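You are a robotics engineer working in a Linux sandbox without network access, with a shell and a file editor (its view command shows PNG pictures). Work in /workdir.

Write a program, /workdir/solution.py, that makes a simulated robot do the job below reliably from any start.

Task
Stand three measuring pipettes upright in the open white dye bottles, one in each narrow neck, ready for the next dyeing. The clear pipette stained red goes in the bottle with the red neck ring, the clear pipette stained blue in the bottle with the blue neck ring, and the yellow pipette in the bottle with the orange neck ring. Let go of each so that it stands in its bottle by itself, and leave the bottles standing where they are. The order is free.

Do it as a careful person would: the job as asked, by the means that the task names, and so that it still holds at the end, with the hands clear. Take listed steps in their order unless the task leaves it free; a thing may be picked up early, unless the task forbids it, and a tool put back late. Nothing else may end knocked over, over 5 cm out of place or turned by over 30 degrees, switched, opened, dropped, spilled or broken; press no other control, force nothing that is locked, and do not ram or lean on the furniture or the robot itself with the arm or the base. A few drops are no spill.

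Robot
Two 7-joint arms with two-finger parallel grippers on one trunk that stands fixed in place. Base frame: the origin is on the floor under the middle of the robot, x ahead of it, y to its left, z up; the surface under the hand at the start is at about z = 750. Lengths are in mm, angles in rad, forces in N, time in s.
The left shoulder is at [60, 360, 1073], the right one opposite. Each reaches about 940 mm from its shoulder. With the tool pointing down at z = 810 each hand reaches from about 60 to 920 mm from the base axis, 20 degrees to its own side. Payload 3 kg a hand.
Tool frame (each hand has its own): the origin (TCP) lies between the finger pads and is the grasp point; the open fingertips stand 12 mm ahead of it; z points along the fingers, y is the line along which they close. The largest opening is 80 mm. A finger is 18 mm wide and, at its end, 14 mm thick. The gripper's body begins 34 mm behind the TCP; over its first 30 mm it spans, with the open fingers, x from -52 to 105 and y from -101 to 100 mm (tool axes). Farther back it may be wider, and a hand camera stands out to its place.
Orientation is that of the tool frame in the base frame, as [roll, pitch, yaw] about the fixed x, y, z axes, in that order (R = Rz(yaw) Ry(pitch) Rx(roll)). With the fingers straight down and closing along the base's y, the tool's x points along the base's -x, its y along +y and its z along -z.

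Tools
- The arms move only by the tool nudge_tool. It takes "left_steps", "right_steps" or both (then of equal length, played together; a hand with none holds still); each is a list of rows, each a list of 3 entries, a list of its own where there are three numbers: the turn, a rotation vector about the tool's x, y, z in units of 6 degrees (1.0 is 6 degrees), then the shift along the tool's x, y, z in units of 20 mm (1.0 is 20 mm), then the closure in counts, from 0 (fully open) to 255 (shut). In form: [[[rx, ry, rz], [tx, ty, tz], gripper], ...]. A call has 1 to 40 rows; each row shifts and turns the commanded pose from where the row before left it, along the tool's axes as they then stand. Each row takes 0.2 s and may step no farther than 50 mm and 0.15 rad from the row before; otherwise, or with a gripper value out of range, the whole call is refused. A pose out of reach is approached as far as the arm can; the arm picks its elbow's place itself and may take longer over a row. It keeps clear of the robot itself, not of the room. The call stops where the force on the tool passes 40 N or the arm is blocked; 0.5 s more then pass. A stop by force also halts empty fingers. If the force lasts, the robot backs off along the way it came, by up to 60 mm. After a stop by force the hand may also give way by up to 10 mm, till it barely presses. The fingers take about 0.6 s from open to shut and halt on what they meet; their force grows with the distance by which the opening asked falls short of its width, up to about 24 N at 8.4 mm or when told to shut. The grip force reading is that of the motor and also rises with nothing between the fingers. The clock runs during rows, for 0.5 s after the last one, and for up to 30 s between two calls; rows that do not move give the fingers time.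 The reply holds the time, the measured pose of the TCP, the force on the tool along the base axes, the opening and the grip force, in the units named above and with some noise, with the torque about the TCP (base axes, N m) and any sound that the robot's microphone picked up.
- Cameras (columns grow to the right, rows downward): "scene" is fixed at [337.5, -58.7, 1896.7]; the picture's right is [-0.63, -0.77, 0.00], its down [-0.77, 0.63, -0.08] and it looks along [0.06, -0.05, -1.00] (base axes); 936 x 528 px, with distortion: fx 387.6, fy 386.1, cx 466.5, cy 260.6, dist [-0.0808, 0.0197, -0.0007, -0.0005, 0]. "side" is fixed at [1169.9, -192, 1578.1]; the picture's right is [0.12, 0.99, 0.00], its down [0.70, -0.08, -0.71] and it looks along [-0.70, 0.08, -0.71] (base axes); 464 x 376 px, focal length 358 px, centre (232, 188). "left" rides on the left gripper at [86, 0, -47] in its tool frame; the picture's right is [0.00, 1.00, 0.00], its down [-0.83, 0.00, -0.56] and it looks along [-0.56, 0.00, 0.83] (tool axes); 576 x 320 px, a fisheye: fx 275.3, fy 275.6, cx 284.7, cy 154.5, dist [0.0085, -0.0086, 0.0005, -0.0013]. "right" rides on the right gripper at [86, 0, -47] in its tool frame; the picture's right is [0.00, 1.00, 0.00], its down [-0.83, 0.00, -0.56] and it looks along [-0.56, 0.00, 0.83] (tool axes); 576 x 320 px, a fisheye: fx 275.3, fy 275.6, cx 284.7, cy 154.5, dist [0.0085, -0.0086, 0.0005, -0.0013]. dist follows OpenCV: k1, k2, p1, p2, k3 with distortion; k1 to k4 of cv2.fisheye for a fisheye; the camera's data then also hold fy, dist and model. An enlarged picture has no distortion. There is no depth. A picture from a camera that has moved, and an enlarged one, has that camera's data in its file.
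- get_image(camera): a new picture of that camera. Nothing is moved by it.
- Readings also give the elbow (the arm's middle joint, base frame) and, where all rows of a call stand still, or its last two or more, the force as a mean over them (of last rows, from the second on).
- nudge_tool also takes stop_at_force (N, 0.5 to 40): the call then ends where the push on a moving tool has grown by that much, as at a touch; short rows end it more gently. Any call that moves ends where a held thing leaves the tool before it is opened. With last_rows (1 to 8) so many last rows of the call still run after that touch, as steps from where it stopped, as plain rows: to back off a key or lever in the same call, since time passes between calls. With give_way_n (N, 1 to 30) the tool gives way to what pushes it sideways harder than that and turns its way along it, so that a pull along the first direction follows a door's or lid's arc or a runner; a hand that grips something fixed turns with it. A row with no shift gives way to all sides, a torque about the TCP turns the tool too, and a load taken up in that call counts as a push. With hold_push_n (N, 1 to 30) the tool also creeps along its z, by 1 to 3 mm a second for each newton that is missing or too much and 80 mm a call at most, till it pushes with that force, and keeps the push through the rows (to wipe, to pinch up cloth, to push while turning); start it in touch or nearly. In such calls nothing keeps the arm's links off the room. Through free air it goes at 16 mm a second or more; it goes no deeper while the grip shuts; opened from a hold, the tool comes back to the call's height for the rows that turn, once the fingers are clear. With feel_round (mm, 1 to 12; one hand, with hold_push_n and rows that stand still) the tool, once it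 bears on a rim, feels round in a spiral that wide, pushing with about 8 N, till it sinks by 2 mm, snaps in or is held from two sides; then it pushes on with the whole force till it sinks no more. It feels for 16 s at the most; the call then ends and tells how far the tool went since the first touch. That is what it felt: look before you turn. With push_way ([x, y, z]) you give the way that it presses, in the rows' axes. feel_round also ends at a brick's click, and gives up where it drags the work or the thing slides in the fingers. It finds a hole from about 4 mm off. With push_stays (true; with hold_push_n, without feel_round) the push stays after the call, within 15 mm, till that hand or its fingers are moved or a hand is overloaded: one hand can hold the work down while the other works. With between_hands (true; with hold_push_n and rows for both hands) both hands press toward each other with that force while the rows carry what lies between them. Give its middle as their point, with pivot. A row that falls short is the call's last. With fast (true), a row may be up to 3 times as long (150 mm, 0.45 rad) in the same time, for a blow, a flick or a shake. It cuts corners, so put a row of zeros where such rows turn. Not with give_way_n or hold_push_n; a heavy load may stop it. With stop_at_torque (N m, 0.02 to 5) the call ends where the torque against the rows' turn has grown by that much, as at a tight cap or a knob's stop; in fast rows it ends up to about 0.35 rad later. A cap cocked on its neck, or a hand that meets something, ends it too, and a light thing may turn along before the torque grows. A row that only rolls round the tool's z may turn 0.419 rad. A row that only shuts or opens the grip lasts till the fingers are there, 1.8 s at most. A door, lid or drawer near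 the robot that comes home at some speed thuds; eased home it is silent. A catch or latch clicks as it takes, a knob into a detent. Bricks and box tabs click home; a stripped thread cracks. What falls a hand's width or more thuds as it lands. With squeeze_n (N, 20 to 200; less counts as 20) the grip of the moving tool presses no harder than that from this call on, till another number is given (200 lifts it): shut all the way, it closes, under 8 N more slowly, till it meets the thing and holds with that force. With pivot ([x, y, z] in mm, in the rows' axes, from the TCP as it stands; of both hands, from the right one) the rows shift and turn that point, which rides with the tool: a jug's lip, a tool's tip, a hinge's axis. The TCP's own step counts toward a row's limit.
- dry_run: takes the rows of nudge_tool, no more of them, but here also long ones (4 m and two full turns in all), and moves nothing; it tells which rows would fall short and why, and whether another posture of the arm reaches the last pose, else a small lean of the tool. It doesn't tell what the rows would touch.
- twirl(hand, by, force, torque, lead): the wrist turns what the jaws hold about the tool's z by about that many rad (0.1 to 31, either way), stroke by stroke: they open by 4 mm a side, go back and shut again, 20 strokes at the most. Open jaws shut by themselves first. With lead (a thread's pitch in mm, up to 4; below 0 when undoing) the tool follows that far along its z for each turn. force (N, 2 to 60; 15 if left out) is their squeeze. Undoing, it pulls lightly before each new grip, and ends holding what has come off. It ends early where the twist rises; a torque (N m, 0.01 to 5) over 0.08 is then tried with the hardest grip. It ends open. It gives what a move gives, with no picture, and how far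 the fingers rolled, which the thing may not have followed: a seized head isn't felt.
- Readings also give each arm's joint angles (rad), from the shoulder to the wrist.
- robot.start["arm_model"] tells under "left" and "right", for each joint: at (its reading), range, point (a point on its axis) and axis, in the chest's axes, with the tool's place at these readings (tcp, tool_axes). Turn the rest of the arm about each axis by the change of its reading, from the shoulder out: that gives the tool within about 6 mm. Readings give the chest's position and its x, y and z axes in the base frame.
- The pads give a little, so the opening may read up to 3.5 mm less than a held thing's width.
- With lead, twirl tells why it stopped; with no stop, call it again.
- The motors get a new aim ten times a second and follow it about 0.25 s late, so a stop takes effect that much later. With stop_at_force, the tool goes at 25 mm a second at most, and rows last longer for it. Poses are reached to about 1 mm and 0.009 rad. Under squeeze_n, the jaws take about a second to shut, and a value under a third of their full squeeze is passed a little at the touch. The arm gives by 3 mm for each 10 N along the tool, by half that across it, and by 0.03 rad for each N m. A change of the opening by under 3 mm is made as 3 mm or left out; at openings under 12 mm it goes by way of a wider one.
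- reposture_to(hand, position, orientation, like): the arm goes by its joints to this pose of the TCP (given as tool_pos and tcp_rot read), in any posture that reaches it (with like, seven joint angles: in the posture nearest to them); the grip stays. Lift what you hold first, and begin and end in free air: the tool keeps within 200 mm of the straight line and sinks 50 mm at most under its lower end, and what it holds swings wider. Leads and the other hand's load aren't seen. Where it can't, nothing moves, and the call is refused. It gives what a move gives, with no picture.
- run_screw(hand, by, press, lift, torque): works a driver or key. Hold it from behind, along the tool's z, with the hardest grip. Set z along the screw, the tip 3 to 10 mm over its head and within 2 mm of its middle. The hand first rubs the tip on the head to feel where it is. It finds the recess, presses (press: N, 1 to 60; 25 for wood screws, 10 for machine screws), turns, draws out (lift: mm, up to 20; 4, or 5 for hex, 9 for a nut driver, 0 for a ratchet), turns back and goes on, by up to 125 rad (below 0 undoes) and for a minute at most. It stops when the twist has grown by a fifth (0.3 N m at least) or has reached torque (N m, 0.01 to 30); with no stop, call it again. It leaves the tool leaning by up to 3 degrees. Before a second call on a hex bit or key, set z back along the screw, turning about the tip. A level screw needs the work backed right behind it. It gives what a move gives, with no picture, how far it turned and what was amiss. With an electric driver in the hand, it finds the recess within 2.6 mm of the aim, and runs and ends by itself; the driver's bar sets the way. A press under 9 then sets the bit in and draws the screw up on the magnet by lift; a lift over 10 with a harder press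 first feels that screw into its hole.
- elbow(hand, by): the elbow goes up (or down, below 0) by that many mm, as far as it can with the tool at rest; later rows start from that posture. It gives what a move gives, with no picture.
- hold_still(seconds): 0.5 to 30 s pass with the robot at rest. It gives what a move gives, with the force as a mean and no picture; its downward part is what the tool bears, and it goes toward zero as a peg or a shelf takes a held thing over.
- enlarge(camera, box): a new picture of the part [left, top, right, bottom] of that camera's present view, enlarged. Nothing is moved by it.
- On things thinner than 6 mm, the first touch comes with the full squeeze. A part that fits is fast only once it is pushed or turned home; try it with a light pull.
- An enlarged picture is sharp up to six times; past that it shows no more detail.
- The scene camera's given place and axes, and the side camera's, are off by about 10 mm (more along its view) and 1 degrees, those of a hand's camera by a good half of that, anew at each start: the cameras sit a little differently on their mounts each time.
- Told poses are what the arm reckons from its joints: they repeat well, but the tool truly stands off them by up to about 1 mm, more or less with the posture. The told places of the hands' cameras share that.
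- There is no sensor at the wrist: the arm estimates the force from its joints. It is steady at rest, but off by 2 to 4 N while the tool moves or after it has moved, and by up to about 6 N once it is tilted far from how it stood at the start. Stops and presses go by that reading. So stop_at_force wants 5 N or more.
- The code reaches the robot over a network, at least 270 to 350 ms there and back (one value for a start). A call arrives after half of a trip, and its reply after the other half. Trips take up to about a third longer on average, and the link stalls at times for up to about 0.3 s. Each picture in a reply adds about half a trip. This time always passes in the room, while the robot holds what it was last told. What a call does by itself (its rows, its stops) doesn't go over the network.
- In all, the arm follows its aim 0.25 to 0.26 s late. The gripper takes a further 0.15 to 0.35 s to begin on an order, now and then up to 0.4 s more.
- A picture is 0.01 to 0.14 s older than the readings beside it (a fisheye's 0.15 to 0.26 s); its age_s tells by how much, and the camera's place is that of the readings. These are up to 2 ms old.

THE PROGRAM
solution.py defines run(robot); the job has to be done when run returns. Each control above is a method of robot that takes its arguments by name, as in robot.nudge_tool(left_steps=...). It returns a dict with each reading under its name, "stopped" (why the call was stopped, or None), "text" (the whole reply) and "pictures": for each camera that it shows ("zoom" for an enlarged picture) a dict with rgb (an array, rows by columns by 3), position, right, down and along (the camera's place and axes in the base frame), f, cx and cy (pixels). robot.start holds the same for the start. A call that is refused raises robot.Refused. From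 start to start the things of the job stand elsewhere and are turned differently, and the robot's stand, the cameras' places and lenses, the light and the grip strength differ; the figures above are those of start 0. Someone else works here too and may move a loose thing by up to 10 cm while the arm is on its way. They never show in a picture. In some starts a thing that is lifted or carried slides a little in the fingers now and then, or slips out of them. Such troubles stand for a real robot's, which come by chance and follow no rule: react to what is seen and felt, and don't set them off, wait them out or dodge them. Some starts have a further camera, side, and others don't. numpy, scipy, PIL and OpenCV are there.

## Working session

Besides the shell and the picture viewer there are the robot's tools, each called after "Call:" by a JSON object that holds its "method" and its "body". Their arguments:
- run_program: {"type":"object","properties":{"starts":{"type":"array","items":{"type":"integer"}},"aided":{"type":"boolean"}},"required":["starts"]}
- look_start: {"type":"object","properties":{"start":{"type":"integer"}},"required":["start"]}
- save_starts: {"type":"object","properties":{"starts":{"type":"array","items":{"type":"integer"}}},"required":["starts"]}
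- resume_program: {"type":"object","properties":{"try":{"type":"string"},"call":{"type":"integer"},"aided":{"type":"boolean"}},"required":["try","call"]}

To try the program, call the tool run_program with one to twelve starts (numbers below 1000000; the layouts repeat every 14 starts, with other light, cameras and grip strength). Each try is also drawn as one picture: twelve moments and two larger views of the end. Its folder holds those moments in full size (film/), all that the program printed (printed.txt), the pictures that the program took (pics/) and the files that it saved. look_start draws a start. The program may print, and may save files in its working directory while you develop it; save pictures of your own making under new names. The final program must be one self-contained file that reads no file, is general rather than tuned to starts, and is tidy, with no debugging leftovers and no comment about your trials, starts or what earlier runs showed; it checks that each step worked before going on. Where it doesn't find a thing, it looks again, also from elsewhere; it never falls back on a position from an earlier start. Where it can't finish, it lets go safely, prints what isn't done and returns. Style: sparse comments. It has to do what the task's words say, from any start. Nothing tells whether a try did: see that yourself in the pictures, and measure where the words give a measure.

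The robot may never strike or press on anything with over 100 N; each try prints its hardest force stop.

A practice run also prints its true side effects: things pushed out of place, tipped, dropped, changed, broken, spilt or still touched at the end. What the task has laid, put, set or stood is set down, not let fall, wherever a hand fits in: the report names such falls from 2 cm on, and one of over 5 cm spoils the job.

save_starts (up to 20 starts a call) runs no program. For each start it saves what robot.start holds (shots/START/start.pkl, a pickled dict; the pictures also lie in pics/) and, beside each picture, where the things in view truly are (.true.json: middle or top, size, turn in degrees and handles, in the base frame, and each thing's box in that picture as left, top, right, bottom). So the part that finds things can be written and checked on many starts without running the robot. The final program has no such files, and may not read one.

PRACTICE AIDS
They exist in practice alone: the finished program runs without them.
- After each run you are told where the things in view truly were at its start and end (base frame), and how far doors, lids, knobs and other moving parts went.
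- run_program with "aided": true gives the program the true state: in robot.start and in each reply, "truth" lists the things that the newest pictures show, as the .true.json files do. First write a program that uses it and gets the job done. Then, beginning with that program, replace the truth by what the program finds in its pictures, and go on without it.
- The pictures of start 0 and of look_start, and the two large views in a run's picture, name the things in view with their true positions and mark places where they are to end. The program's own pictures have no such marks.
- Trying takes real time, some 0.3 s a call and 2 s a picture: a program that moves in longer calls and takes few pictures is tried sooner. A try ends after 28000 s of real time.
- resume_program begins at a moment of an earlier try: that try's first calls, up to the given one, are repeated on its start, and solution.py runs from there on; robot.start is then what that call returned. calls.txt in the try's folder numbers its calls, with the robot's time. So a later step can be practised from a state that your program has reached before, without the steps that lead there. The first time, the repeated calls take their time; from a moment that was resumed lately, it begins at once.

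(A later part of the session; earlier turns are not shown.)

```bash
cd /workdir; cat src/10_base.py src/20_body.py src/30_view.py
```

```text
"""Stand the red, blue and yellow pipettes in their dye bottles. Lengths in mm, angles in rad."""
import collections
import contextlib
import itertools

import cv2
import numpy as np
from scipy import fft
from scipy.spatial.transform import Rotation

SIDES = ("left", "right")
OTHER = {"left": "right", "right": "left"}
UP = np.array([0.0, 0.0, 1.0])
TABLE = 750.0
rad = np.radians

# Pipette: radius against the place along its axis, from the tip (-74) to the bulb's end (74).
PROFILE = np.array([(-74, 1.1), (-66, 1.65), (-56, 2.8), (-48, 3.45), (-42, 3.7), (29, 3.7), (33, 5.1),
                    (36, 6.2), (40, 6.6), (66, 6.6), (70, 5.7), (73, 3.5), (74, 1.2)])
HALF = 74.0
BULB_FROM, BULB, CAP = 34.0, 54.0, 67.5

# Bottle: radii, and depths under its rim.
BOTTLE_HEIGHT, BOTTLE_DEPTH = 116.0, 112.0
BORE, NECK, RING, BODY = 11.6, 13.0, 15.6, 21.7
RING_DROP, SHOULDER_DROP = 17.3, 40.0

# By the pipette's colour: the hues of its stain, and of its bottle's ring, which is orange for the yellow one.
COLOURS = ("yellow", "red", "blue")
STAIN_HUES = {"red": (-40, 2), "blue": (188, 240), "yellow": (38, 76)}
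RING_HUES = {"red": (-30, 8), "blue": (198, 245), "yellow": (13, 38)}

# A squeeze on the bulb would squirt out the dye, so these are held by the stem till the tip is in the bottle.
WET = ("red", "blue")

# Handling: where the bulb is held, finger openings, the lengths of the short straight moves, and forces.
BULB_GRIP = 56.0
TAKING_OPENING, RELEASE_OPENING = 36.0, 48.0
APPROACH, HOVER, ENTRY = 24.0, 22.0, 40.0
RETREAT = np.array([(0, 0), (25, 0), (50, 0), (85, 30), (120, 60), (155, 90)])
SEATED = BOTTLE_DEPTH - 2
SQUEEZE, TOUCH, BUMP = 20, 6, 9
HANDOVER_COST = 2.0

Grip = collections.namedtuple("Grip", "cost p R inward opening load kind")
Hold = collections.namedtuple("Hold", "cost p R q depth")


class Setback(Exception):
    """A step did not work out; the caller looks again and plans anew."""


class NoWay(Setback):
    """A move was not made, since no free way leads there."""


def unit(v):
    v = np.asarray(v, float)
    return v / np.maximum(np.linalg.norm(v, axis=-1, keepdims=True), 1e-9)


def turn(vector):
    return Rotation.from_rotvec(vector).as_matrix()


def turn_between(a, b):
    normal = np.cross(a, b)
    return turn(unit(normal) * np.arctan2(np.linalg.norm(normal), np.dot(a, b)))


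def heading(azimuth, elevation=0.0):
    azimuth, elevation = np.broadcast_arrays(azimuth, elevation)
    return np.stack([np.cos(azimuth) * np.cos(elevation), np.sin(azimuth) * np.cos(elevation),
                     np.sin(elevation)], -1)


def across(axis):
    """Two unit vectors square to the axis, the first of them level."""
    first = unit(np.cross(UP if abs(axis[2]) < 0.95 else [1.0, 0.0, 0.0], axis))
    return first, np.cross(axis, first)


def grid(*ranges):
    return np.array(list(itertools.product(*ranges)), float)


def radius_at(u):
    return np.interp(u, *PROFILE.T)


class Rod:
    """A pipette's pose: its middle, and its axis from the tip to the bulb."""

    def __init__(self, middle, axis, score=0.0):
        self.middle, self.axis, self.score = np.asarray(middle, float), unit(axis), score

    def at(self, u):
        return self.middle + np.multiply.outer(u, self.axis)

    def place_of(self, point):
        return (point - self.middle) @ self.axis

    def to_tool(self, p, R):
        return Rod(R.T @ (self.middle - p), R.T @ self.axis, self.score)

    def from_tool(self, p, R):
        return Rod(p + R @ self.middle, R @ self.axis, self.score)

    def distance(self, other):
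        ends = np.array([-HALF, HALF])
        return np.linalg.norm(self.at(ends) - other.at(ends), axis=1).max()


# ---------------------------------------------------------------- the robot's body

def finger_boxes(opening):
    """Boxes are rows of (x0, x1, y0, y1, z0, z1) in the tool frame."""
    w = opening / 2
    one = np.array([(-9, 9, w, w + 14, -9, 12), (-10, 10, w + 6, w + 19, -12, -5),
                    (-11, 11, w + 7, w + 27, -34, -12)], float)
    return np.vstack([one, one[:, [0, 1, 3, 2, 4, 5]] * [1, 1, -1, -1, 1, 1]])


PALM_BOXES = np.array([(-21, 21, -102, 102, -108, -34), (-53, -21, -17, 17, -84, -34),
                       (72, 108, -17, 17, -88, -43), (21, 72, -7, 7, -98, -62),
                       (-36, 36, -100, 100, -160, -110), (-47, 47, -47, 47, -290, -100)], float)


def box_skin(boxes, step):
    points = []
    for box in boxes:
        ticks = [np.linspace(lo, hi, int(np.ceil((hi - lo) / step)) + 1) for lo, hi in box.reshape(3, 2)]
        cloud = grid(*ticks)
        points.append(cloud[((cloud == box[0::2]) | (cloud == box[1::2])).any(1)])
    return np.vstack(points)


def box_distance(points, boxes):
    out = np.maximum(np.maximum(boxes[:, 0::2] - points[..., None, :], points[..., None, :] - boxes[:, 1::2]), 0)
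    return np.linalg.norm(out, axis=-1).min(-1)


PALM_SKIN = np.vstack([box_skin(PALM_BOXES[:4], 9), box_skin(PALM_BOXES[4:], 30)])
HAND_BALLS = np.array([(0, y, -72, 44) for y in (-70, -25, 25, 70)] + [(0, y, -10, 26) for y in (-35, 0, 35)]
                      + [(88, 0, -65, 30), (0, -55, -120, 45), (0, 55, -120, 45)]
                      + [(0, 0, z, 52) for z in (-140, -190, -240)], float)


def finger_skin(opening, closed=None):
    """Points on the fingers, and with closed on all that they sweep while shutting so far."""
    openings = [opening] if closed is None else np.linspace(closed, opening, 3)
    return np.vstack([box_skin(finger_boxes(width), 4.5) for width in openings])


def hand_boxes(opening):
    return np.vstack([finger_boxes(opening), PALM_BOXES])


def place(p, R, points):
    """Tool-frame points in the base frame, for a batch of poses."""
    return p[:, None] + points @ R.transpose(0, 2, 1)


class Arm:
    def __init__(self, start, side):
        model = start["arm_model"][side]
        origin, axes = np.array(start["chest position"]), np.array(start["chest axes"])
        self.side = side
        self.zero = np.array(model["at"])
        self.low, self.high = np.array(model["range"]).T
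        self.points = np.array(model["point"]) @ axes + origin
        self.axes = unit(np.array(model["axis"]) @ axes)
        self.cross = np.array([np.cross(np.eye(3), a) for a in self.axes])
        self.tcp = np.array(model["tcp"]) @ axes + origin
        self.tool = Rotation.from_matrix((np.array(model["tool_axes"]) @ axes).T).as_matrix()
        self.shoulder, self.mast = self.points[0], (origin - 120 * axes[0])[:2]
        self.opening = 80.0
        self.load = None
        self.read(start)

    def read(self, reply):
        self.p = np.array(reply[self.side + "_tool_pos"], float)
        self.R = Rotation.from_euler("xyz", reply[self.side + "_tcp_rot"]).as_matrix()
        self.q = np.array(reply[self.side + "_joint angles"], float)
        self.width = reply[self.side + "_grip_width"]

    def holds(self):
        return self.opening == 0 and 3.5 < self.width < 2 * radius_at(BULB) + 4

    def held(self):
        return self.load.from_tool(self.p, self.R)

    def forward(self, q):
        """Tool places and turns, and the joints' points and axes, for a batch of postures."""
        q = np.atleast_2d(q)
        R, t = np.tile(np.eye(3), (len(q), 1, 1)), np.zeros((len(q), 3))
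        points, axes = [], []
        for i, K in enumerate(self.cross):
            points.append(R @ self.points[i] + t)
            axes.append(R @ self.axes[i])
            angle = (q[:, i] - self.zero[i])[:, None, None]
            R = R @ (np.eye(3) + np.sin(angle) * K + (1 - np.cos(angle)) * (K @ K))
            t = points[-1] - R @ self.points[i]
        return R @ self.tcp + t, R @ self.tool, np.stack(points, 1), np.stack(axes, 1)

    def inverse(self, p, R, q, rounds=50, margin=0.12):
        """Damped least squares from the postures q; gives the postures and whether they arrived."""
        q = np.array(q, float)
        low, high = self.low + margin, self.high - margin
        low[3] = max(low[3], 0.62)
        q = np.clip(q, low, high)
        p, R = np.broadcast_to(p, (len(q), 3)), np.broadcast_to(R, (len(q), 3, 3))
        busy = np.arange(len(q))
        for _ in range(rounds):
            now, turned, points, axes = self.forward(q[busy])
            error = np.hstack([(p[busy] - now) / 300,
                               Rotation.from_matrix(R[busy] @ turned.transpose(0, 2, 1)).as_rotvec()])
            far = np.linalg.norm(error, axis=1) > 1.5e-3
            busy, error = busy[far], error[far]
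            if not len(busy):
                break
            J = np.concatenate([np.cross(axes, now[:, None] - points) / 300, axes], 2)[far]
            pull = (J @ error[..., None])[..., 0]
            J = J * ~((q[busy] <= low) & (pull < 0) | (q[busy] >= high) & (pull > 0))[..., None]
            step = (J @ np.linalg.solve(J.transpose(0, 2, 1) @ J + 1e-3 * np.eye(6), error[..., None]))[..., 0]
            step *= np.minimum(1, 0.4 / (np.abs(step).max(1, keepdims=True) + 1e-9))
            q[busy] = np.clip(q[busy] + step, low, high)
        arrived = np.ones(len(q), bool)
        arrived[busy] = False
        return q, arrived

    def seeds(self, p, R):
        """For each pose, a few elbow-up postures that roughly face it."""
        wrist = p - 200 * R[:, :, 2] - self.shoulder
        facing = np.arctan2(wrist[:, 1], wrist[:, 0]) * np.sign(self.axes[0, 2])
        q = np.zeros((len(p), 4, 7)) + [0, 0.1, 0, 2.0, 0, 1.0, 0]
        q[:, :, 0] = facing[:, None]
        q[:, :, 6] = [-2.9, -0.8, 1.3, 0]
        q[:, 3] = self.q
        return q

    def strain(self, q):
        """How awkward postures are: near a joint's end, stretched, or with the elbow swung out."""
        room = np.minimum(q - self.low, self.high - q)
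        return ((np.maximum(0.5 - room, 0) ** 2).sum(1) * 8 + np.maximum(1.1 - q[:, 3], 0) ** 2 * 4
                + 0.25 * q[:, 2] ** 2 + 0.1 * q[:, 4] ** 2)

    def balls(self, q, with_load=False):
        """The arm, the hand and what it holds as spheres: centres for each posture, and radii."""
        p, R, points, axes = self.forward(q)
        shoulder, upper, elbow, wrist = (points[:, i] for i in (0, 2, 3, 4))
        links = [(shoulder - 280 * UP, 90), (shoulder - 150 * UP, 85), (shoulder - 65 * axes[:, 1], 85),
                 (shoulder + 65 * axes[:, 1], 85), ((shoulder + upper) / 2, 70), (upper, 70), (elbow, 80),
                 (0.7 * elbow + 0.3 * wrist, 70), (0.45 * elbow + 0.55 * wrist, 75), (0.22 * elbow + 0.78 * wrist, 80),
                 (wrist - 55 * axes[:, 5], 62), (wrist + 55 * axes[:, 5], 62)]
        hand = HAND_BALLS
        if with_load and self.load:
            hand = np.vstack([hand, np.column_stack([self.load.at(np.linspace(-HALF, HALF, 7)), np.full(7, 8)])])
        centres = np.concatenate([np.stack([c for c, _ in links], 1), place(p, R, hand[:, :3])], 1)
        return centres, np.concatenate([[r for _, r in links], hand[:, 3]])


# Where in the list of an arm's spheres the forearm, the hand and the load begin.
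FOREARM, HAND, LOAD = 6, 12, 12 + len(HAND_BALLS)


def arms_gap(arm, q, other, other_q, hands=True):
    """The least gap between the two arms; without hands, the one between the two hands is left out."""
    (a, ra), (b, rb) = arm.balls(q, with_load=True), other.balls(other_q, with_load=True)
    gaps = np.linalg.norm(a[:, :, None] - b[:, None], axis=-1) - ra[:, None] - rb
    if not hands:
        gaps[:, HAND:, HAND:] = np.inf
    return gaps.min((1, 2))


def own_gap(arm, q):
    """The least gap to the mast between the arms, and between the hand and its own arm's base and upper arm."""
    centres, radii = arm.balls(q)
    gaps = np.linalg.norm(centres[:, HAND:, None] - centres[:, None, :FOREARM], axis=-1)
    mast = np.linalg.norm(centres[..., :2] - arm.mast, axis=-1) - radii - 90
    return np.minimum((gaps - radii[HAND:, None] - radii[:FOREARM]).min((1, 2)), mast.min(1))


# ---------------------------------------------------------------- pictures

class Camera:
    """A hand's camera: where it is told to sit, and the corrections found by calibration."""

    def __init__(self, shot, arm):
        self.lens = {key: shot[key] for key in ("f", "cx", "cy")}
        self.size = np.array(shot["rgb"].shape[1::-1])
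        self.offset = arm.R.T @ (shot["position"] - arm.p)
        self.axes = arm.R.T @ np.column_stack([shot["right"], shot["down"], shot["along"]])
        self.axes = Rotation.from_matrix(self.axes).as_matrix()
        self.error = np.zeros(6)
        self.gains = np.ones(3)

    def box_round(self, arm, points, margin=0.0):
        """The square of the fisheye picture that holds these points."""
        d = (np.atleast_2d(points) - arm.p - arm.R @ self.offset) @ (arm.R @ self.axes)
        side = np.maximum(np.hypot(d[:, 0], d[:, 1]), 1e-6)
        pixels = d[:, :2] * (self.lens["f"] * np.arctan2(side, d[:, 2]) / side)[:, None]
        pixels += [self.lens["cx"], self.lens["cy"]]
        half = np.ptp(pixels, axis=0).max() / 2 + margin * self.lens["f"] / np.linalg.norm(d, axis=1).mean()
        half = np.clip(half, 40, self.size[1] / 2 - 12)
        middle = np.clip((pixels.min(0) + pixels.max(0)) / 2, half, self.size - half - 1)
        return [int(v) for v in (*(middle - half), *(middle + half))]


class View:
    """An enlarged, and so undistorted, picture from a hand's camera."""

    def __init__(self, shot, camera, tool, opening):
        self.camera, self.raw = camera, shot["rgb"]
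        self.f, self.centre = shot["f"], np.array([shot["cx"], shot["cy"]])
        self.told = np.array(shot["position"], float)
        self.told_axes = Rotation.from_matrix(
            np.column_stack([shot["right"], shot["down"], shot["along"]])).as_matrix()
        self.tool, self.opening = tool, opening
        self.settle()

    def settle(self):
        """Apply the camera's calibration."""
        self.position = self.told + self.told_axes @ self.camera.error[:3]
        self.axes = self.told_axes @ turn(self.camera.error[3:])
        self.rgb = (self.raw * self.camera.gains).astype(np.float32)
        self.fields = {}
        self.seen = np.ones(self.raw.shape[:2], np.uint8)
        p, R = self.tool
        for box in finger_boxes(self.opening) + [-2, 2, 0, 2, 0, 2]:
            corners = self.project(p + grid(*box.reshape(3, 2)) @ R.T)
            cv2.fillConvexPoly(self.seen, cv2.convexHull(corners.astype(np.int32)), 0)

    def project(self, points):
        d = (points - self.position) @ self.axes
        return self.centre + self.f * d[..., :2] / np.maximum(d[..., 2:], 1.0)

    def rays(self, pixels):
        """Directions in the camera's own axes."""
        return unit(np.concatenate([(pixels - self.centre) / self.f, np.ones((len(pixels), 1))], 1))

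    def pixel_size(self, point):
        return (point - self.position) @ self.axes[:, 2] / self.f

    def sample(self, image, points):
        return pick(image, self.project(points))

    def shows(self, points):
        return self.sample(self.seen, points) > 0

    def edges(self, blur):
        """The edge field, smoothed over that many pixels."""
        blur = round(2 * blur) / 2
        if blur not in self.fields:
            field = edge_field(self.rgb) if blur == 0 else cv2.GaussianBlur(self.edges(0), (0, 0), blur)
            self.fields[blur] = field * self.seen[..., None]
        return self.fields[blur]

    def footprint(self, z):
        """The bounds (x0, y0, x1, y1) of what the picture shows of a level plane."""
        rays = self.rays(grid((0, self.raw.shape[1]), (0, self.raw.shape[0]))) @ self.axes.T
        corners = self.position + rays * ((z - self.position[2]) / np.minimum(rays[:, 2:], -0.25))
        return np.concatenate([corners[:, :2].min(0), corners[:, :2].max(0)])

    def homography(self, z):
        """From x and y on a level plane to pixels."""
        K = np.array([[self.f, 0, self.centre[0]], [0, self.f, self.centre[1]], [0, 0, 1]])
        return K @ self.axes.T @ np.column_stack([[1, 0, 0], [0, 1, 0], z * UP - self.position])

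    def flatten(self, image, bounds, z, cell):
        """The image as seen from above on a level plane; columns run along x and rows along y."""
        size = tuple(int(n) for n in (np.array(bounds[2:]) - bounds[:2]) / cell)
        return warp(image, self.homography(z) @ [[cell, 0, bounds[0]], [0, cell, bounds[1]], [0, 0, 1]], size)


def disc(radius):
    return cv2.getStructuringElement(cv2.MORPH_ELLIPSE, (2 * radius + 1, 2 * radius + 1))


def warp(image, source_of, size):
    return cv2.warpPerspective(image, source_of, size, flags=cv2.INTER_LINEAR | cv2.WARP_INVERSE_MAP)


def pick(image, pixels):
    """The image's values at these pixels; zero outside."""
    flat = pixels.reshape(-1, 2).astype(np.float32)
    padded = np.vstack([flat, np.zeros((-len(flat) % 1024, 2), np.float32)]).reshape(-1, 1024, 2)
    values = cv2.remap(image, padded, None, cv2.INTER_LINEAR)
    return values.reshape(-1, *image.shape[2:])[:len(flat)].reshape(pixels.shape[:-1] + image.shape[2:])


def edge_field(rgb):
    """For each pixel the doubled angle of the colour gradient, as a vector that saturates at length 1."""
    smooth = cv2.GaussianBlur(np.sqrt(rgb + 8) * 16, (0, 0), 0.9)
    gx, gy = (cv2.Sobel(smooth, cv2.CV_32F, *order, scale=1 / 8) for order in ((1, 0), (0, 1)))
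    xx, yy, xy = (gx * gx).sum(-1), (gy * gy).sum(-1), (gx * gy).sum(-1)
    energy = xx + yy
    floor = max(8 * np.percentile(energy[energy > 0], 30), 4.0)
    nearby = cv2.dilate(energy, disc(2))
    return (np.dstack([xx - yy, 2 * xy]) / (nearby + floor)[..., None]).astype(np.float32)
```

```bash
cd /workdir; cat src/35_calib.py src/42_bottles.py src/43_held.py src/50_terrain.py src/60_motion.py
```

```text
# ---------------------------------------------------------------- calibration

def landmarks(view):
    """Rays to the picture's distinct spots, and how these look from above."""
    level, cell = TABLE + 15, 0.8
    bounds = view.footprint(level)
    grey = cv2.cvtColor(np.sqrt(view.raw / np.float32(255)), cv2.COLOR_RGB2GRAY)
    flat = (255 * view.flatten(grey, bounds, level, cell)).astype(np.uint8)
    mask = cv2.erode(view.flatten(view.seen, bounds, level, cell), np.ones((15, 15), np.uint8))
    spots = cv2.SIFT_create(1500, contrastThreshold=0.008, edgeThreshold=6).detect(flat, mask)
    upright = {spot.pt: cv2.KeyPoint(*spot.pt, spot.size, 0) for spot in spots if spot.size < 12}
    spots, looks = cv2.SIFT_create().compute(flat, list(upright.values()))
    if looks is None:
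        return np.zeros((0, 3)), np.zeros((0, 128), np.float32)
    points = np.array([(*(bounds[:2] + cell * (np.array(spot.pt) - 0.25)), level) for spot in spots])
    return view.rays(view.project(points)), unit(np.sqrt(looks)).astype(np.float32)


def meet(a, ray_a, b, ray_b):
    """Where two rays pass closest, and by how much they miss."""
    normal = np.cross(ray_a, ray_b)
    size = np.maximum((normal ** 2).sum(-1), 1e-9)
    along = (np.cross(b - a, ray_b) * normal).sum(-1) / size
    miss = ((b - a) * normal).sum(-1) / np.sqrt(size)
    return a + along[..., None] * ray_a + 0.5 * miss[..., None] * unit(normal), miss


class Calibration:
    """Fits how the cameras truly sit, so that rays to the same spot meet."""

    SPREAD = np.array([5.0] * 3 + [0.008] * 3)

    def __init__(self, cameras):
        self.cameras = cameras
        self.views, self.marks, self.matches = [], [], {}

    def add(self, views):
        known = len(self.views)
        self.views += views
        self.marks += [landmarks(view) for view in views]
        pairs = [(i, j) for j in range(known, len(self.views)) for i in range(j)
                 if np.linalg.norm(self.views[i].told - self.views[j].told) > 50]
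        for gate in (4.0,) if known else (22.0, 4.0):
            self.matches.update({pair: self.match(*pair, gate) for pair in pairs})
            self.solve(gate)

    def match(self, i, j, gate):
        (rays_a, looks_a), (rays_b, looks_b) = self.marks[i], self.marks[j]
        likeness = looks_a @ looks_b.T
        a, b = np.nonzero(likeness > 0.88)
        order = np.argsort(-likeness[a, b])
        a, b = a[order], b[order]
        point, miss = meet(self.views[i].position, rays_a[a] @ self.views[i].axes.T,
                           self.views[j].position, rays_b[b] @ self.views[j].axes.T)
        keep = (np.abs(miss) < gate) & (np.abs(point[:, 2] - TABLE - 40) < 55 + 2 * gate)
        a, b = a[keep], b[keep]
        best = np.intersect1d(np.unique(a, return_index=True)[1], np.unique(b, return_index=True)[1])[:80]
        return np.column_stack([np.full(len(best), i), rays_a[a[best]], np.full(len(best), j), rays_b[b[best]]])

    def solve(self, gate):
        groups = [rows for rows in self.matches.values() if len(rows) >= 10]
        if len(groups) < 6:
            raise Setback("the pictures have too little in common to calibrate the cameras")
        rows = np.vstack(groups)
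        share = np.concatenate([np.full(len(group), 4 / (len(group) + 20)) for group in groups])
        owner = [self.cameras.index(view.camera) for view in self.views]
        told, told_axes = np.array([v.told for v in self.views]), np.array([v.told_axes for v in self.views])

        def crossings(x):
            error = (x.reshape(-1, 6) * self.SPREAD)[owner]
            position = told + np.einsum("nij,nj->ni", told_axes, error[:, :3])
            axes = told_axes @ turn(error[:, 3:])
            ends = [(position[i], np.einsum("nij,nj->ni", axes[i], rays))
                    for i, rays in ((rows[:, 0].astype(int), rows[:, 1:4]), (rows[:, 4].astype(int), rows[:, 5:]))]
            points, miss = meet(*ends[0], *ends[1])
            return np.concatenate([miss, points[:, 2] - TABLE - 0.5])

        x = np.concatenate([camera.error / self.SPREAD for camera in self.cameras])
        for scale in np.geomspace(gate / 2, 1.0, 8):
            misses = crossings(x)
            slopes = np.column_stack([crossings(x + 1e-3 * e) - misses for e in np.eye(len(x))]) / 1e-3
            meets, lies = 1 / (1 + (misses.reshape(2, -1) / [[scale], [2 * scale]]) ** 2)
            weights = np.concatenate([share * meets, 0.03 * share * meets * lies ** 2])
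            x -= np.linalg.solve(slopes.T * weights @ slopes + np.eye(len(x)), slopes.T * weights @ misses + x)
        for camera, error in zip(self.cameras, x.reshape(-1, 6) * self.SPREAD):
            camera.error = error
        for view in self.views:
            view.settle()


def balance_colours(camera, views):
    """Set the camera's gains so that what is nearly grey comes out grey."""
    pixels = np.vstack([view.raw[::4, ::4].reshape(-1, 3) for view in views]) + 1.0
    pixels = pixels[(pixels.min(1) > 35) & (pixels.max(1) < 245)]
    tint = np.log(pixels) - np.log(pixels).mean(1, keepdims=True)
    cast = np.zeros(3)
    for reach in (0.25, 0.15, 0.1):
        cast = np.median(tint[np.linalg.norm(tint - cast, axis=1) < reach], axis=0)
    camera.gains = np.exp(-cast)


# ---------------------------------------------------------------- finding the bottles

def bottle_outline():
    """Rows of (radius, depth under the rim, azimuth from the side that faces the eye, whether it runs upright)."""
    whole, near = rad(np.arange(0, 360, 12)), rad(np.arange(-90, 91, 10))
    flanks = rad([-90, 90])
    return np.vstack([grid([BORE], [0.3], whole, [0]), grid([NECK], [0], near + np.pi, [0]),
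                      grid([NECK], [RING_DROP], near, [0]), grid([RING], [RING_DROP + 2], near, [0]),
                      grid([NECK], (3, 6, 9), flanks, [1]), grid([BODY], np.arange(SHOULDER_DROP, 90, 8), flanks, [1])])


BOTTLE_OUTLINE = bottle_outline()


def facing(view, rim):
    return np.arctan2(view.position[1] - rim[..., 1], view.position[0] - rim[..., 0])


def bottle_support(views, rims, blur):
    """For each place of the rim, the share of the bottle's outline that lies on edges."""
    radius, drop, azimuth, upright = BOTTLE_OUTLINE.T[..., None]
    support = 0.0
    for view in views:
        outward = heading(azimuth[:, 0] + facing(view, rims)[:, None])
        points = rims[:, None] + radius * outward - drop * UP
        support += edge_support(view, points, np.where(upright, UP, np.cross(UP, outward)), blur).mean(1)
    return support / len(views)


def ring_colours(views, rim):
    """For each colour the share of the neck ring that has it, with white above and below."""
    shares = []
    for view in views:
        outward = heading(facing(view, rim) + rad(np.arange(-45, 46, 5)))
        neck, ring, shoulder = (view.sample(view.rgb, rim + radius * outward - drop * UP) for radius, drop in
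                                ((NECK, 4), ((NECK + RING) / 2, RING_DROP + 0.7), (BODY - 1.5, SHOULDER_DROP - 7)))
        white = np.all([(np.ptp(part, axis=1) < 0.35 * part.max(1)) & (part.min(1) > 50) for part in (neck, shoulder)], 0)
        shares.append([(white & has_hue(ring, window, 0.4 * ring.max(1))).mean() for window in RING_HUES.values()])
    return dict(zip(RING_HUES, np.mean(shares, 0)))


def fit_bottle(views, rim, reach=2.0):
    """The rim's middle near that place, and how well the outline fits there."""
    for spread, blur in ((reach, 1.0), (0.6, 0.4)):
        rim = rim + climb(lambda x: bottle_support(views, rim + x, blur), [spread, spread, 0.7 * (len(views) > 1)], 6, 64)
    return rim, bottle_support(views, rim[None], 0.0)[0]


def find_bottles(views):
    """For each pipette, the rim of its bottle."""
    level, cell = TABLE + BOTTLE_HEIGHT, 0.8
    x, y = (np.indices((41, 41))[::-1] - 20) * cell
    band = np.exp(-((np.hypot(x, y) - (BORE + NECK) / 2) / 1.2) ** 2)
    template = np.dstack([x * x - y * y, 2 * x * y]) * (band / (x * x + y * y + 1e-9) / band.sum())[..., None]
    found = {}
    for view in views:
        bounds = view.footprint(level)
        field = edge_field(view.flatten(view.rgb, bounds, level, cell))
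        match = cv2.matchTemplate(field, template.astype(np.float32), cv2.TM_CCORR)
        y, x = np.nonzero((match == cv2.dilate(match, np.ones((15, 15), np.uint8))) & (match > 0.2))
        for i in np.argsort(-match[y, x])[:6]:
            guess = np.array([*(bounds[:2] + cell * np.array([x[i] + 20, y[i] + 20])), level])
            witnesses = [other for other in views if other.shows(guess - grid((-12, 12), (-12, 12), (0, 25))).all()]
            if len(witnesses) < 2 or any(np.linalg.norm(guess - rim) < 8 for rim, _ in found.values()):
                continue
            rim, support = fit_bottle(witnesses, guess, 3.0)
            for colour, share in ring_colours(witnesses, rim).items():
                if share > 0.3 and support > 0.25 and share + support > found.get(colour, (None, 0))[1]:
                    found[colour] = rim, share + support
    return {colour: rim for colour, (rim, _) in found.items()}


# ---------------------------------------------------------------- a pipette in the fingers or in a bottle

def free_part(outline, load):
    """The rows of an outline that the fingers neither hide nor squeeze."""
    u, pinch = outline[:, 0], load.place_of(np.zeros(3))
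    return outline[(np.abs(u - pinch) > 15) & ((pinch < BULB_FROM) | (u < BULB_FROM - 6))]


def fit_load(views, arm):
    """The pose in the tool frame of the pipette that the hand holds, searched round the one expected."""
    load = arm.load
    pinch, square = load.place_of(np.zeros(3)), unit(np.cross([0.0, 1.0, 0.0], load.axis))
    outline = free_part(pipette_outline(5.0), load)
    pitch, yaw, lift, shift = grid(rad(np.arange(-30, 31, 1.5)), rad(np.arange(-9, 10, 1.5)),
                                   np.arange(-8, 9, 2), (-2.5, 0, 2.5)).T[..., None]
    axes = unit(load.axis + np.tan(pitch) * square + np.tan(yaw) * [0, 1, 0])
    middles = load.at(pinch) * [1, 0, 1] + lift * square + shift * [0, 1, 0] - pinch * axes
    doubt = (0.25 * np.abs(pitch) + 0.5 * np.abs(yaw) + 0.008 * np.abs(lift))[:, 0]

    def support(middles, axes, outline, blur):
        return rod_support(views, arm.p + middles @ arm.R.T, axes @ arm.R.T, outline, blur).mean(1)

    best = (support(middles, axes, outline, 1.2) * (1 - doubt)).argmax()
    outline, slides = free_part(OUTLINE, load), np.arange(-30, 31.0)[:, None]
    middles, axes = middles[best] + slides * axes[best], np.tile(axes[best], (len(slides), 1))
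    best = (support(middles, axes, outline, 0.8) * (1 - 0.003 * np.abs(slides[:, 0]))).argmax()
    rod = Rod(middles[best], axes[best]).from_tool(arm.p, arm.R)
    return fit_rod(views, rod, ((1.2, 0.8), (0.6, 0.4)), outline).to_tool(arm.p, arm.R)


def fit_standing(views, rim):
    """The best fit of a pipette that leans in the bottle, by its bulb above the rim."""
    outline = OUTLINE[OUTLINE[:, 0] > BOTTLE_DEPTH - HALF + 2]
    x, y, lean_x, lean_y, z = grid(*[np.arange(-6, 7, 1.5)] * 2, *[np.linspace(-0.2, 0.2, 5)] * 2, (-1, 2, 5, 8)).T
    axes = unit(np.column_stack([lean_x, lean_y, np.ones(len(x))]))
    middles = rim + np.column_stack([x, y, z]) + (HALF - BOTTLE_DEPTH) * axes
    best = (rod_support(views, middles, axes, outline, 0.8) @ np.where(outline[:, 0] == CAP, 2.5, 1.0)).argmax()
    return fit_rod(views, Rod(middles[best], axes[best]), ((0.8, 0.4),), outline)


# ---------------------------------------------------------------- what stands on the table

class Terrain:
    """Heights over the table. What has not been measured counts as cluttered, more so far from the work."""

    CELL = 2.0
    ORIGIN = np.array([0.0, -900.0])
    SHAPE = (900, 650)

    def __init__(self):
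        self.y, self.x = np.indices(self.SHAPE) * self.CELL + self.ORIGIN[::-1, None, None]
        self.measured = np.full(self.SHAPE, np.nan, np.float32)
        self.bottles, self.filled, self.work = {}, set(), []
        self.spread = {}

    def changed(self):
        self.spread = {}

    def mark(self, colour, filled):
        self.filled = self.filled | {colour} if filled else self.filled - {colour}
        self.changed()

    def cells(self, points):
        cells = np.rint((np.asarray(points)[..., :2] - self.ORIGIN) / self.CELL).astype(int)
        cells = np.clip(cells, 0, np.array(self.SHAPE[::-1]) - 1)
        return cells[..., 1], cells[..., 0]

    def measure(self, views, middle, reach, hidden=()):
        """Take over new heights round the middle; farther out, where fewer views meet, they may only lower old ones."""
        rows, columns = self.cells([middle[:2] - reach, middle[:2] + reach])
        bounds = (self.ORIGIN + self.CELL * np.column_stack([columns, rows])).ravel()
        window, heights = (slice(*rows), slice(*columns)), relief(views, bounds, self.CELL, hidden)
        fresh = (np.hypot(self.x - middle[0], self.y - middle[1])[window] < 0.8 * reach) & ~np.isnan(heights)
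        self.measured[window] = np.where(fresh, heights, np.fmin(heights, self.measured[window]))
        self.changed()

    def leave_out(self, rod):
        """Put in the pipette's place what lies on either side of it, and level the ground that it lies on."""
        side, width = across(rod.axis)[0], 11.0
        offsets = np.dstack([self.x - rod.middle[0], self.y - rod.middle[1]])
        u, v = offsets @ rod.axis[:2] / (rod.axis[:2] @ rod.axis[:2]), offsets @ side[:2]
        ground = min(rod.at(BULB)[2] - radius_at(BULB), TABLE + 4)
        self.measured[(self.measured < ground + 5.5) & (np.hypot(u, v) < 200)] = ground
        strip = (np.abs(u) < HALF + 10) & (np.abs(v) < width)
        u, share = u[strip], 0.5 + 0.5 * v[strip] / width
        left, right = (self.measured[self.cells(rod.at(u) + sign * width * side)] for sign in (1, -1))
        under = np.maximum(rod.at(u)[:, 2] - radius_at(u), ground)
        beside = np.minimum(share * left + (1 - share) * right, self.measured[strip])
        self.measured[strip] = np.where(np.abs(v[strip]) < 8, np.fmin(beside, under), beside)
        self.changed()

    def heights(self, reach):
        """The highest thing within that reach of each cell."""
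        if reach not in self.spread:
            cells = round(reach / self.CELL)
            self.spread[reach] = cv2.dilate(self.heights(0), disc(cells)) if reach else self.compose()
        return self.spread[reach]

    def compose(self):
        away = np.full(self.SHAPE, np.inf)
        for point in self.work + list(self.bottles.values()):
            away = np.minimum(away, np.hypot(self.x - point[0], self.y - point[1]))
        heights = TABLE + np.interp(away, (130, 170, 240, 300), (60, 120, 120, 265))
        heights = np.where(np.isnan(self.measured), heights, self.measured)
        for colour, rim in self.bottles.items():
            r = np.hypot(self.x - rim[0], self.y - rim[1])
            shape = rim[2] - np.interp(r, (NECK, NECK + 1, RING + 1, BODY + 1), (0, 15, 17, SHOULDER_DROP - 6))
            heights = np.where(r < BODY + 1, shape, heights)
            heights[r < BODY + 9] = np.minimum(heights, shape)[r < BODY + 9]
            if colour in self.filled:
                heights[r < BODY] = rim[2] + 2 * HALF - BOTTLE_DEPTH + 6
        return heights.astype(np.float32)

    def clearance(self, points, reach):
        return points[..., 2] - self.heights(reach)[self.cells(points)]


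# ---------------------------------------------------------------- moving and looking

class Body:
    """Both arms with their cameras; every move is checked against the terrain and the other arm."""

    def __init__(self, robot):
        self.robot = robot
        self.arms = {side: Arm(robot.start, side) for side in SIDES}
        self.cameras = {side: Camera(robot.start["pictures"][side], self.arms[side]) for side in SIDES}
        self.terrain = Terrain()
        self.random = np.random.default_rng(0)

    def other(self, arm):
        return self.arms[OTHER[arm.side]]

    def call(self, control, **arguments):
        try:
            reply = getattr(self.robot, control)(**arguments)
        except self.robot.Refused as refusal:
            raise NoWay(f"{control} was refused: {refusal}") from None
        for arm in self.arms.values():
            arm.read(reply)
        return reply

    def nudge(self, arm, steps, **options):
        closure = int(round(255 * (1 - arm.opening / 80)))
        rows = [[[float(v) for v in spin / rad(6)], [float(v) for v in shift / 20], closure] for spin, shift in steps]
        return self.call("nudge_tool", **{arm.side + "_steps": rows}, **options)

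    def slide(self, arm, p, R=None, step=30.0, touch=None):
        """Move the tool in a straight line; says whether it got there."""
        R = arm.R if R is None else R
        spin, shift = Rotation.from_matrix(arm.R.T @ R).as_rotvec(), arm.R.T @ (p - arm.p)
        count = min(int(max(np.linalg.norm(shift) / step, np.linalg.norm(spin) / 0.1)) + 1, 40)
        steps = [(spin / count, turn(-spin * i / count) @ shift / count) for i in range(count)]
        reply = self.nudge(arm, steps, **({"stop_at_force": touch} if touch else {}))
        return not reply["stopped"] and np.linalg.norm(arm.p - p) < 4

    def grip(self, arm, opening):
        arm.opening = opening
        still = [(np.zeros(3), np.zeros(3))]
        self.nudge(arm, still * (6 if opening == 0 else 2), squeeze_n=SQUEEZE)

    def room(self, arm, q, other_q=None):
        """The least clearance that postures leave for a move through free air, above where a bottle might stand."""
        other = self.other(arm)
        centres, radii = arm.balls(q, with_load=True)
        over_bottles = centres[..., 2] - TABLE - BOTTLE_HEIGHT
        above = np.minimum(self.terrain.clearance(centres, 50), over_bottles) - radii
        above[:, LOAD:] = np.minimum(self.terrain.clearance(centres, 16), over_bottles)[:, LOAD:]
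        gap = arms_gap(arm, q, other, other.q if other_q is None else other_q)
        return np.min([above[:, FOREARM:].min(1), own_gap(arm, q), gap - 10], axis=0)

    def link_room(self, arm, q):
        """The least clearance of the forearm and wrist, for postures with the hand down among the things."""
        centres, radii = arm.balls(q)
        return (self.terrain.clearance(centres, 50) - radii)[:, FOREARM:HAND].min(1)

    def skin_room(self, p, R, skin, reach):
        return self.terrain.clearance(place(p, R, skin), reach).min(1)

    def postures(self, arm, p, R):
        """For each pose the most comfortable posture and its cost, infinite where there is none."""
        seeds = arm.seeds(p, R)
        count = seeds.shape[1]
        q, arrived = arm.inverse(np.repeat(p, count, 0), np.repeat(R, count, 0), seeds.reshape(-1, 7))
        cost = np.where(arrived & (own_gap(arm, q) > 0), arm.strain(q) + 0.08 * np.abs(q - arm.q).sum(1), np.inf)
        best = cost.reshape(-1, count).argmin(1) + count * np.arange(len(p))
        return q[best], cost[best]

    def route(self, arm, goal):
        """Postures that lead to the goal by straight joint moves, or None."""
        start_room, goal_room = self.room(arm, np.array([arm.q, goal]))

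        def free(a, b):
            q = np.linspace(a, b, int(np.abs(b - a).max() / 0.04) + 2)
            need = np.minimum(15.0, np.minimum(start_room - 3 + 60 * np.abs(q - arm.q).max(1),
                                               goal_room - 3 + 60 * np.abs(q - goal).max(1)))
            return (self.room(arm, q) >= need).all()

        def detour(spread):
            share = self.random.uniform(0.1, 0.9, (300, 1))
            vias = share * arm.q + (1 - share) * goal + self.random.normal([0, -0.2, 0, 0, 0, 0, 0], spread, (300, 7))
            vias = np.clip(vias, arm.low + 0.2, arm.high - 0.2)
            vias = vias[(self.room(arm, vias) > 30) & (vias[:, 3] > 0.8)]
            vias = vias[np.argsort(np.linalg.norm(vias - arm.q, axis=1) + np.linalg.norm(vias - goal, axis=1))][:60]
            firsts = [via for via in vias if free(arm.q, via)]
            for via in firsts:
                if free(via, goal):
                    return [via, goal]
            lasts = [via for via in vias if free(via, goal)]
            return next(([a, b, goal] for a in firsts[:8] for b in lasts[:8] if free(a, b)), None)

        return [goal] if free(arm.q, goal) else detour(0.35) or detour(0.6)

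    def swing(self, arm, goal):
        """Go to a posture through free air, in legs short enough to stay near a straight line."""
        route = self.route(arm, goal)
        if route is None:
            raise NoWay(f"the {arm.side} arm has no free way")
        for posture in route:
            start = arm.q
            for legs in range(1, 6):
                path = arm.forward(np.linspace(start, posture, 8 * legs + 1))[0]
                bows = [path[i:i + 9] - np.linspace(path[i], path[i + 8], 9) for i in range(0, 8 * legs, 8)]
                if np.linalg.norm(bows, axis=-1).max() < 100 and np.min(bows, (0, 1))[2] > -30:
                    break
            for q in np.linspace(start, posture, legs + 1)[1:]:
                p, R = arm.forward(q)[:2]
                reply = self.call("reposture_to", hand=arm.side, position=p[0].tolist(), like=q.tolist(),
                                  orientation=Rotation.from_matrix(R[0]).as_euler("xyz").tolist())
                if reply["stopped"]:
                    raise Setback(f"the {arm.side} arm was stopped: {reply['stopped']}")

    def go(self, arm, p, R, extra=0.0, reserved=()):
        """Go to the cheapest of these poses that has room, also for postures reserved for the other arm."""
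        q, cost = self.postures(arm, p, R)
        for other_q in (self.other(arm).q, *reserved):
            cost[self.room(arm, q, other_q) < 10] = np.inf
        for i in np.argsort(cost + extra)[:min(np.isfinite(cost).sum(), 6)]:
            with contextlib.suppress(NoWay):
                self.swing(arm, q[i])
                return True
        return False

    def standoff(self, arm, p, R, q, way):
        """The nearest posture with free air round it, straight along that way from the pose; or None."""
        distances = np.arange(0, 261, 20.0)
        postures, arrived = arm.inverse(p + distances[:, None] * way, R, np.tile(q, (len(distances), 1)))
        good = np.minimum.accumulate(arrived) & (self.room(arm, postures) > 14)
        return postures[good.argmax()] if good.any() else None

    def withdraw(self, arm, way=UP):
        """Slide out into free air."""
        if self.room(arm, arm.q[None])[0] < 8:
            posture = self.standoff(arm, arm.p, arm.R, arm.q, way)
            self.slide(arm, arm.p + 60 * way if posture is None else arm.forward(posture)[0][0], step=20.0)

    def park(self, arm):
        spots = arm.shoulder + grid((330, 400), np.sign(arm.shoulder[1]) * np.array([180, 110]), (170, 240))
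        if np.linalg.norm(spots - arm.p, axis=1).min() > 20:
            self.go(arm, spots, np.tile(np.diag([-1.0, 1.0, -1.0]), (len(spots), 1, 1)), 0.2 * np.arange(len(spots)))

    def camera_poses(self, arm, target, eyes, spins):
        """Tool poses that put the camera at each eye, facing the target, for each spin about the line of sight."""
        camera = self.cameras[arm.side]
        eyes, spins = np.repeat(eyes, len(spins), 0), np.tile(spins, len(eyes))
        along = unit(target - eyes)
        right = unit(np.cross(heading(spins) - 0.5 * along * [0, 0, 1], along))
        R = np.stack([right, np.cross(along, right), along], -1) @ turn([rad(-6), 0, 0]) @ camera.axes.T
        return eyes - R @ camera.offset, R

    def look_from(self, arm, target, eyes, extra, spins=rad(np.arange(0, 360, 30)), reserved=()):
        """Bring the camera to the cheapest of these eyes; says whether there was one."""
        if arm.opening < 80:
            self.grip(arm, 80.0)
        p, R = self.camera_poses(arm, target, eyes, spins)
        return len(eyes) > 0 and self.go(arm, p, R, np.repeat(extra, len(spins)), reserved)

    def snap(self, arm, points, margin=0.0):
        camera = self.cameras[arm.side]
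        reply = self.robot.enlarge(camera=arm.side, box=camera.box_round(arm, points, margin))
        return View(reply["pictures"]["zoom"], camera, (arm.p, arm.R), arm.width)
```

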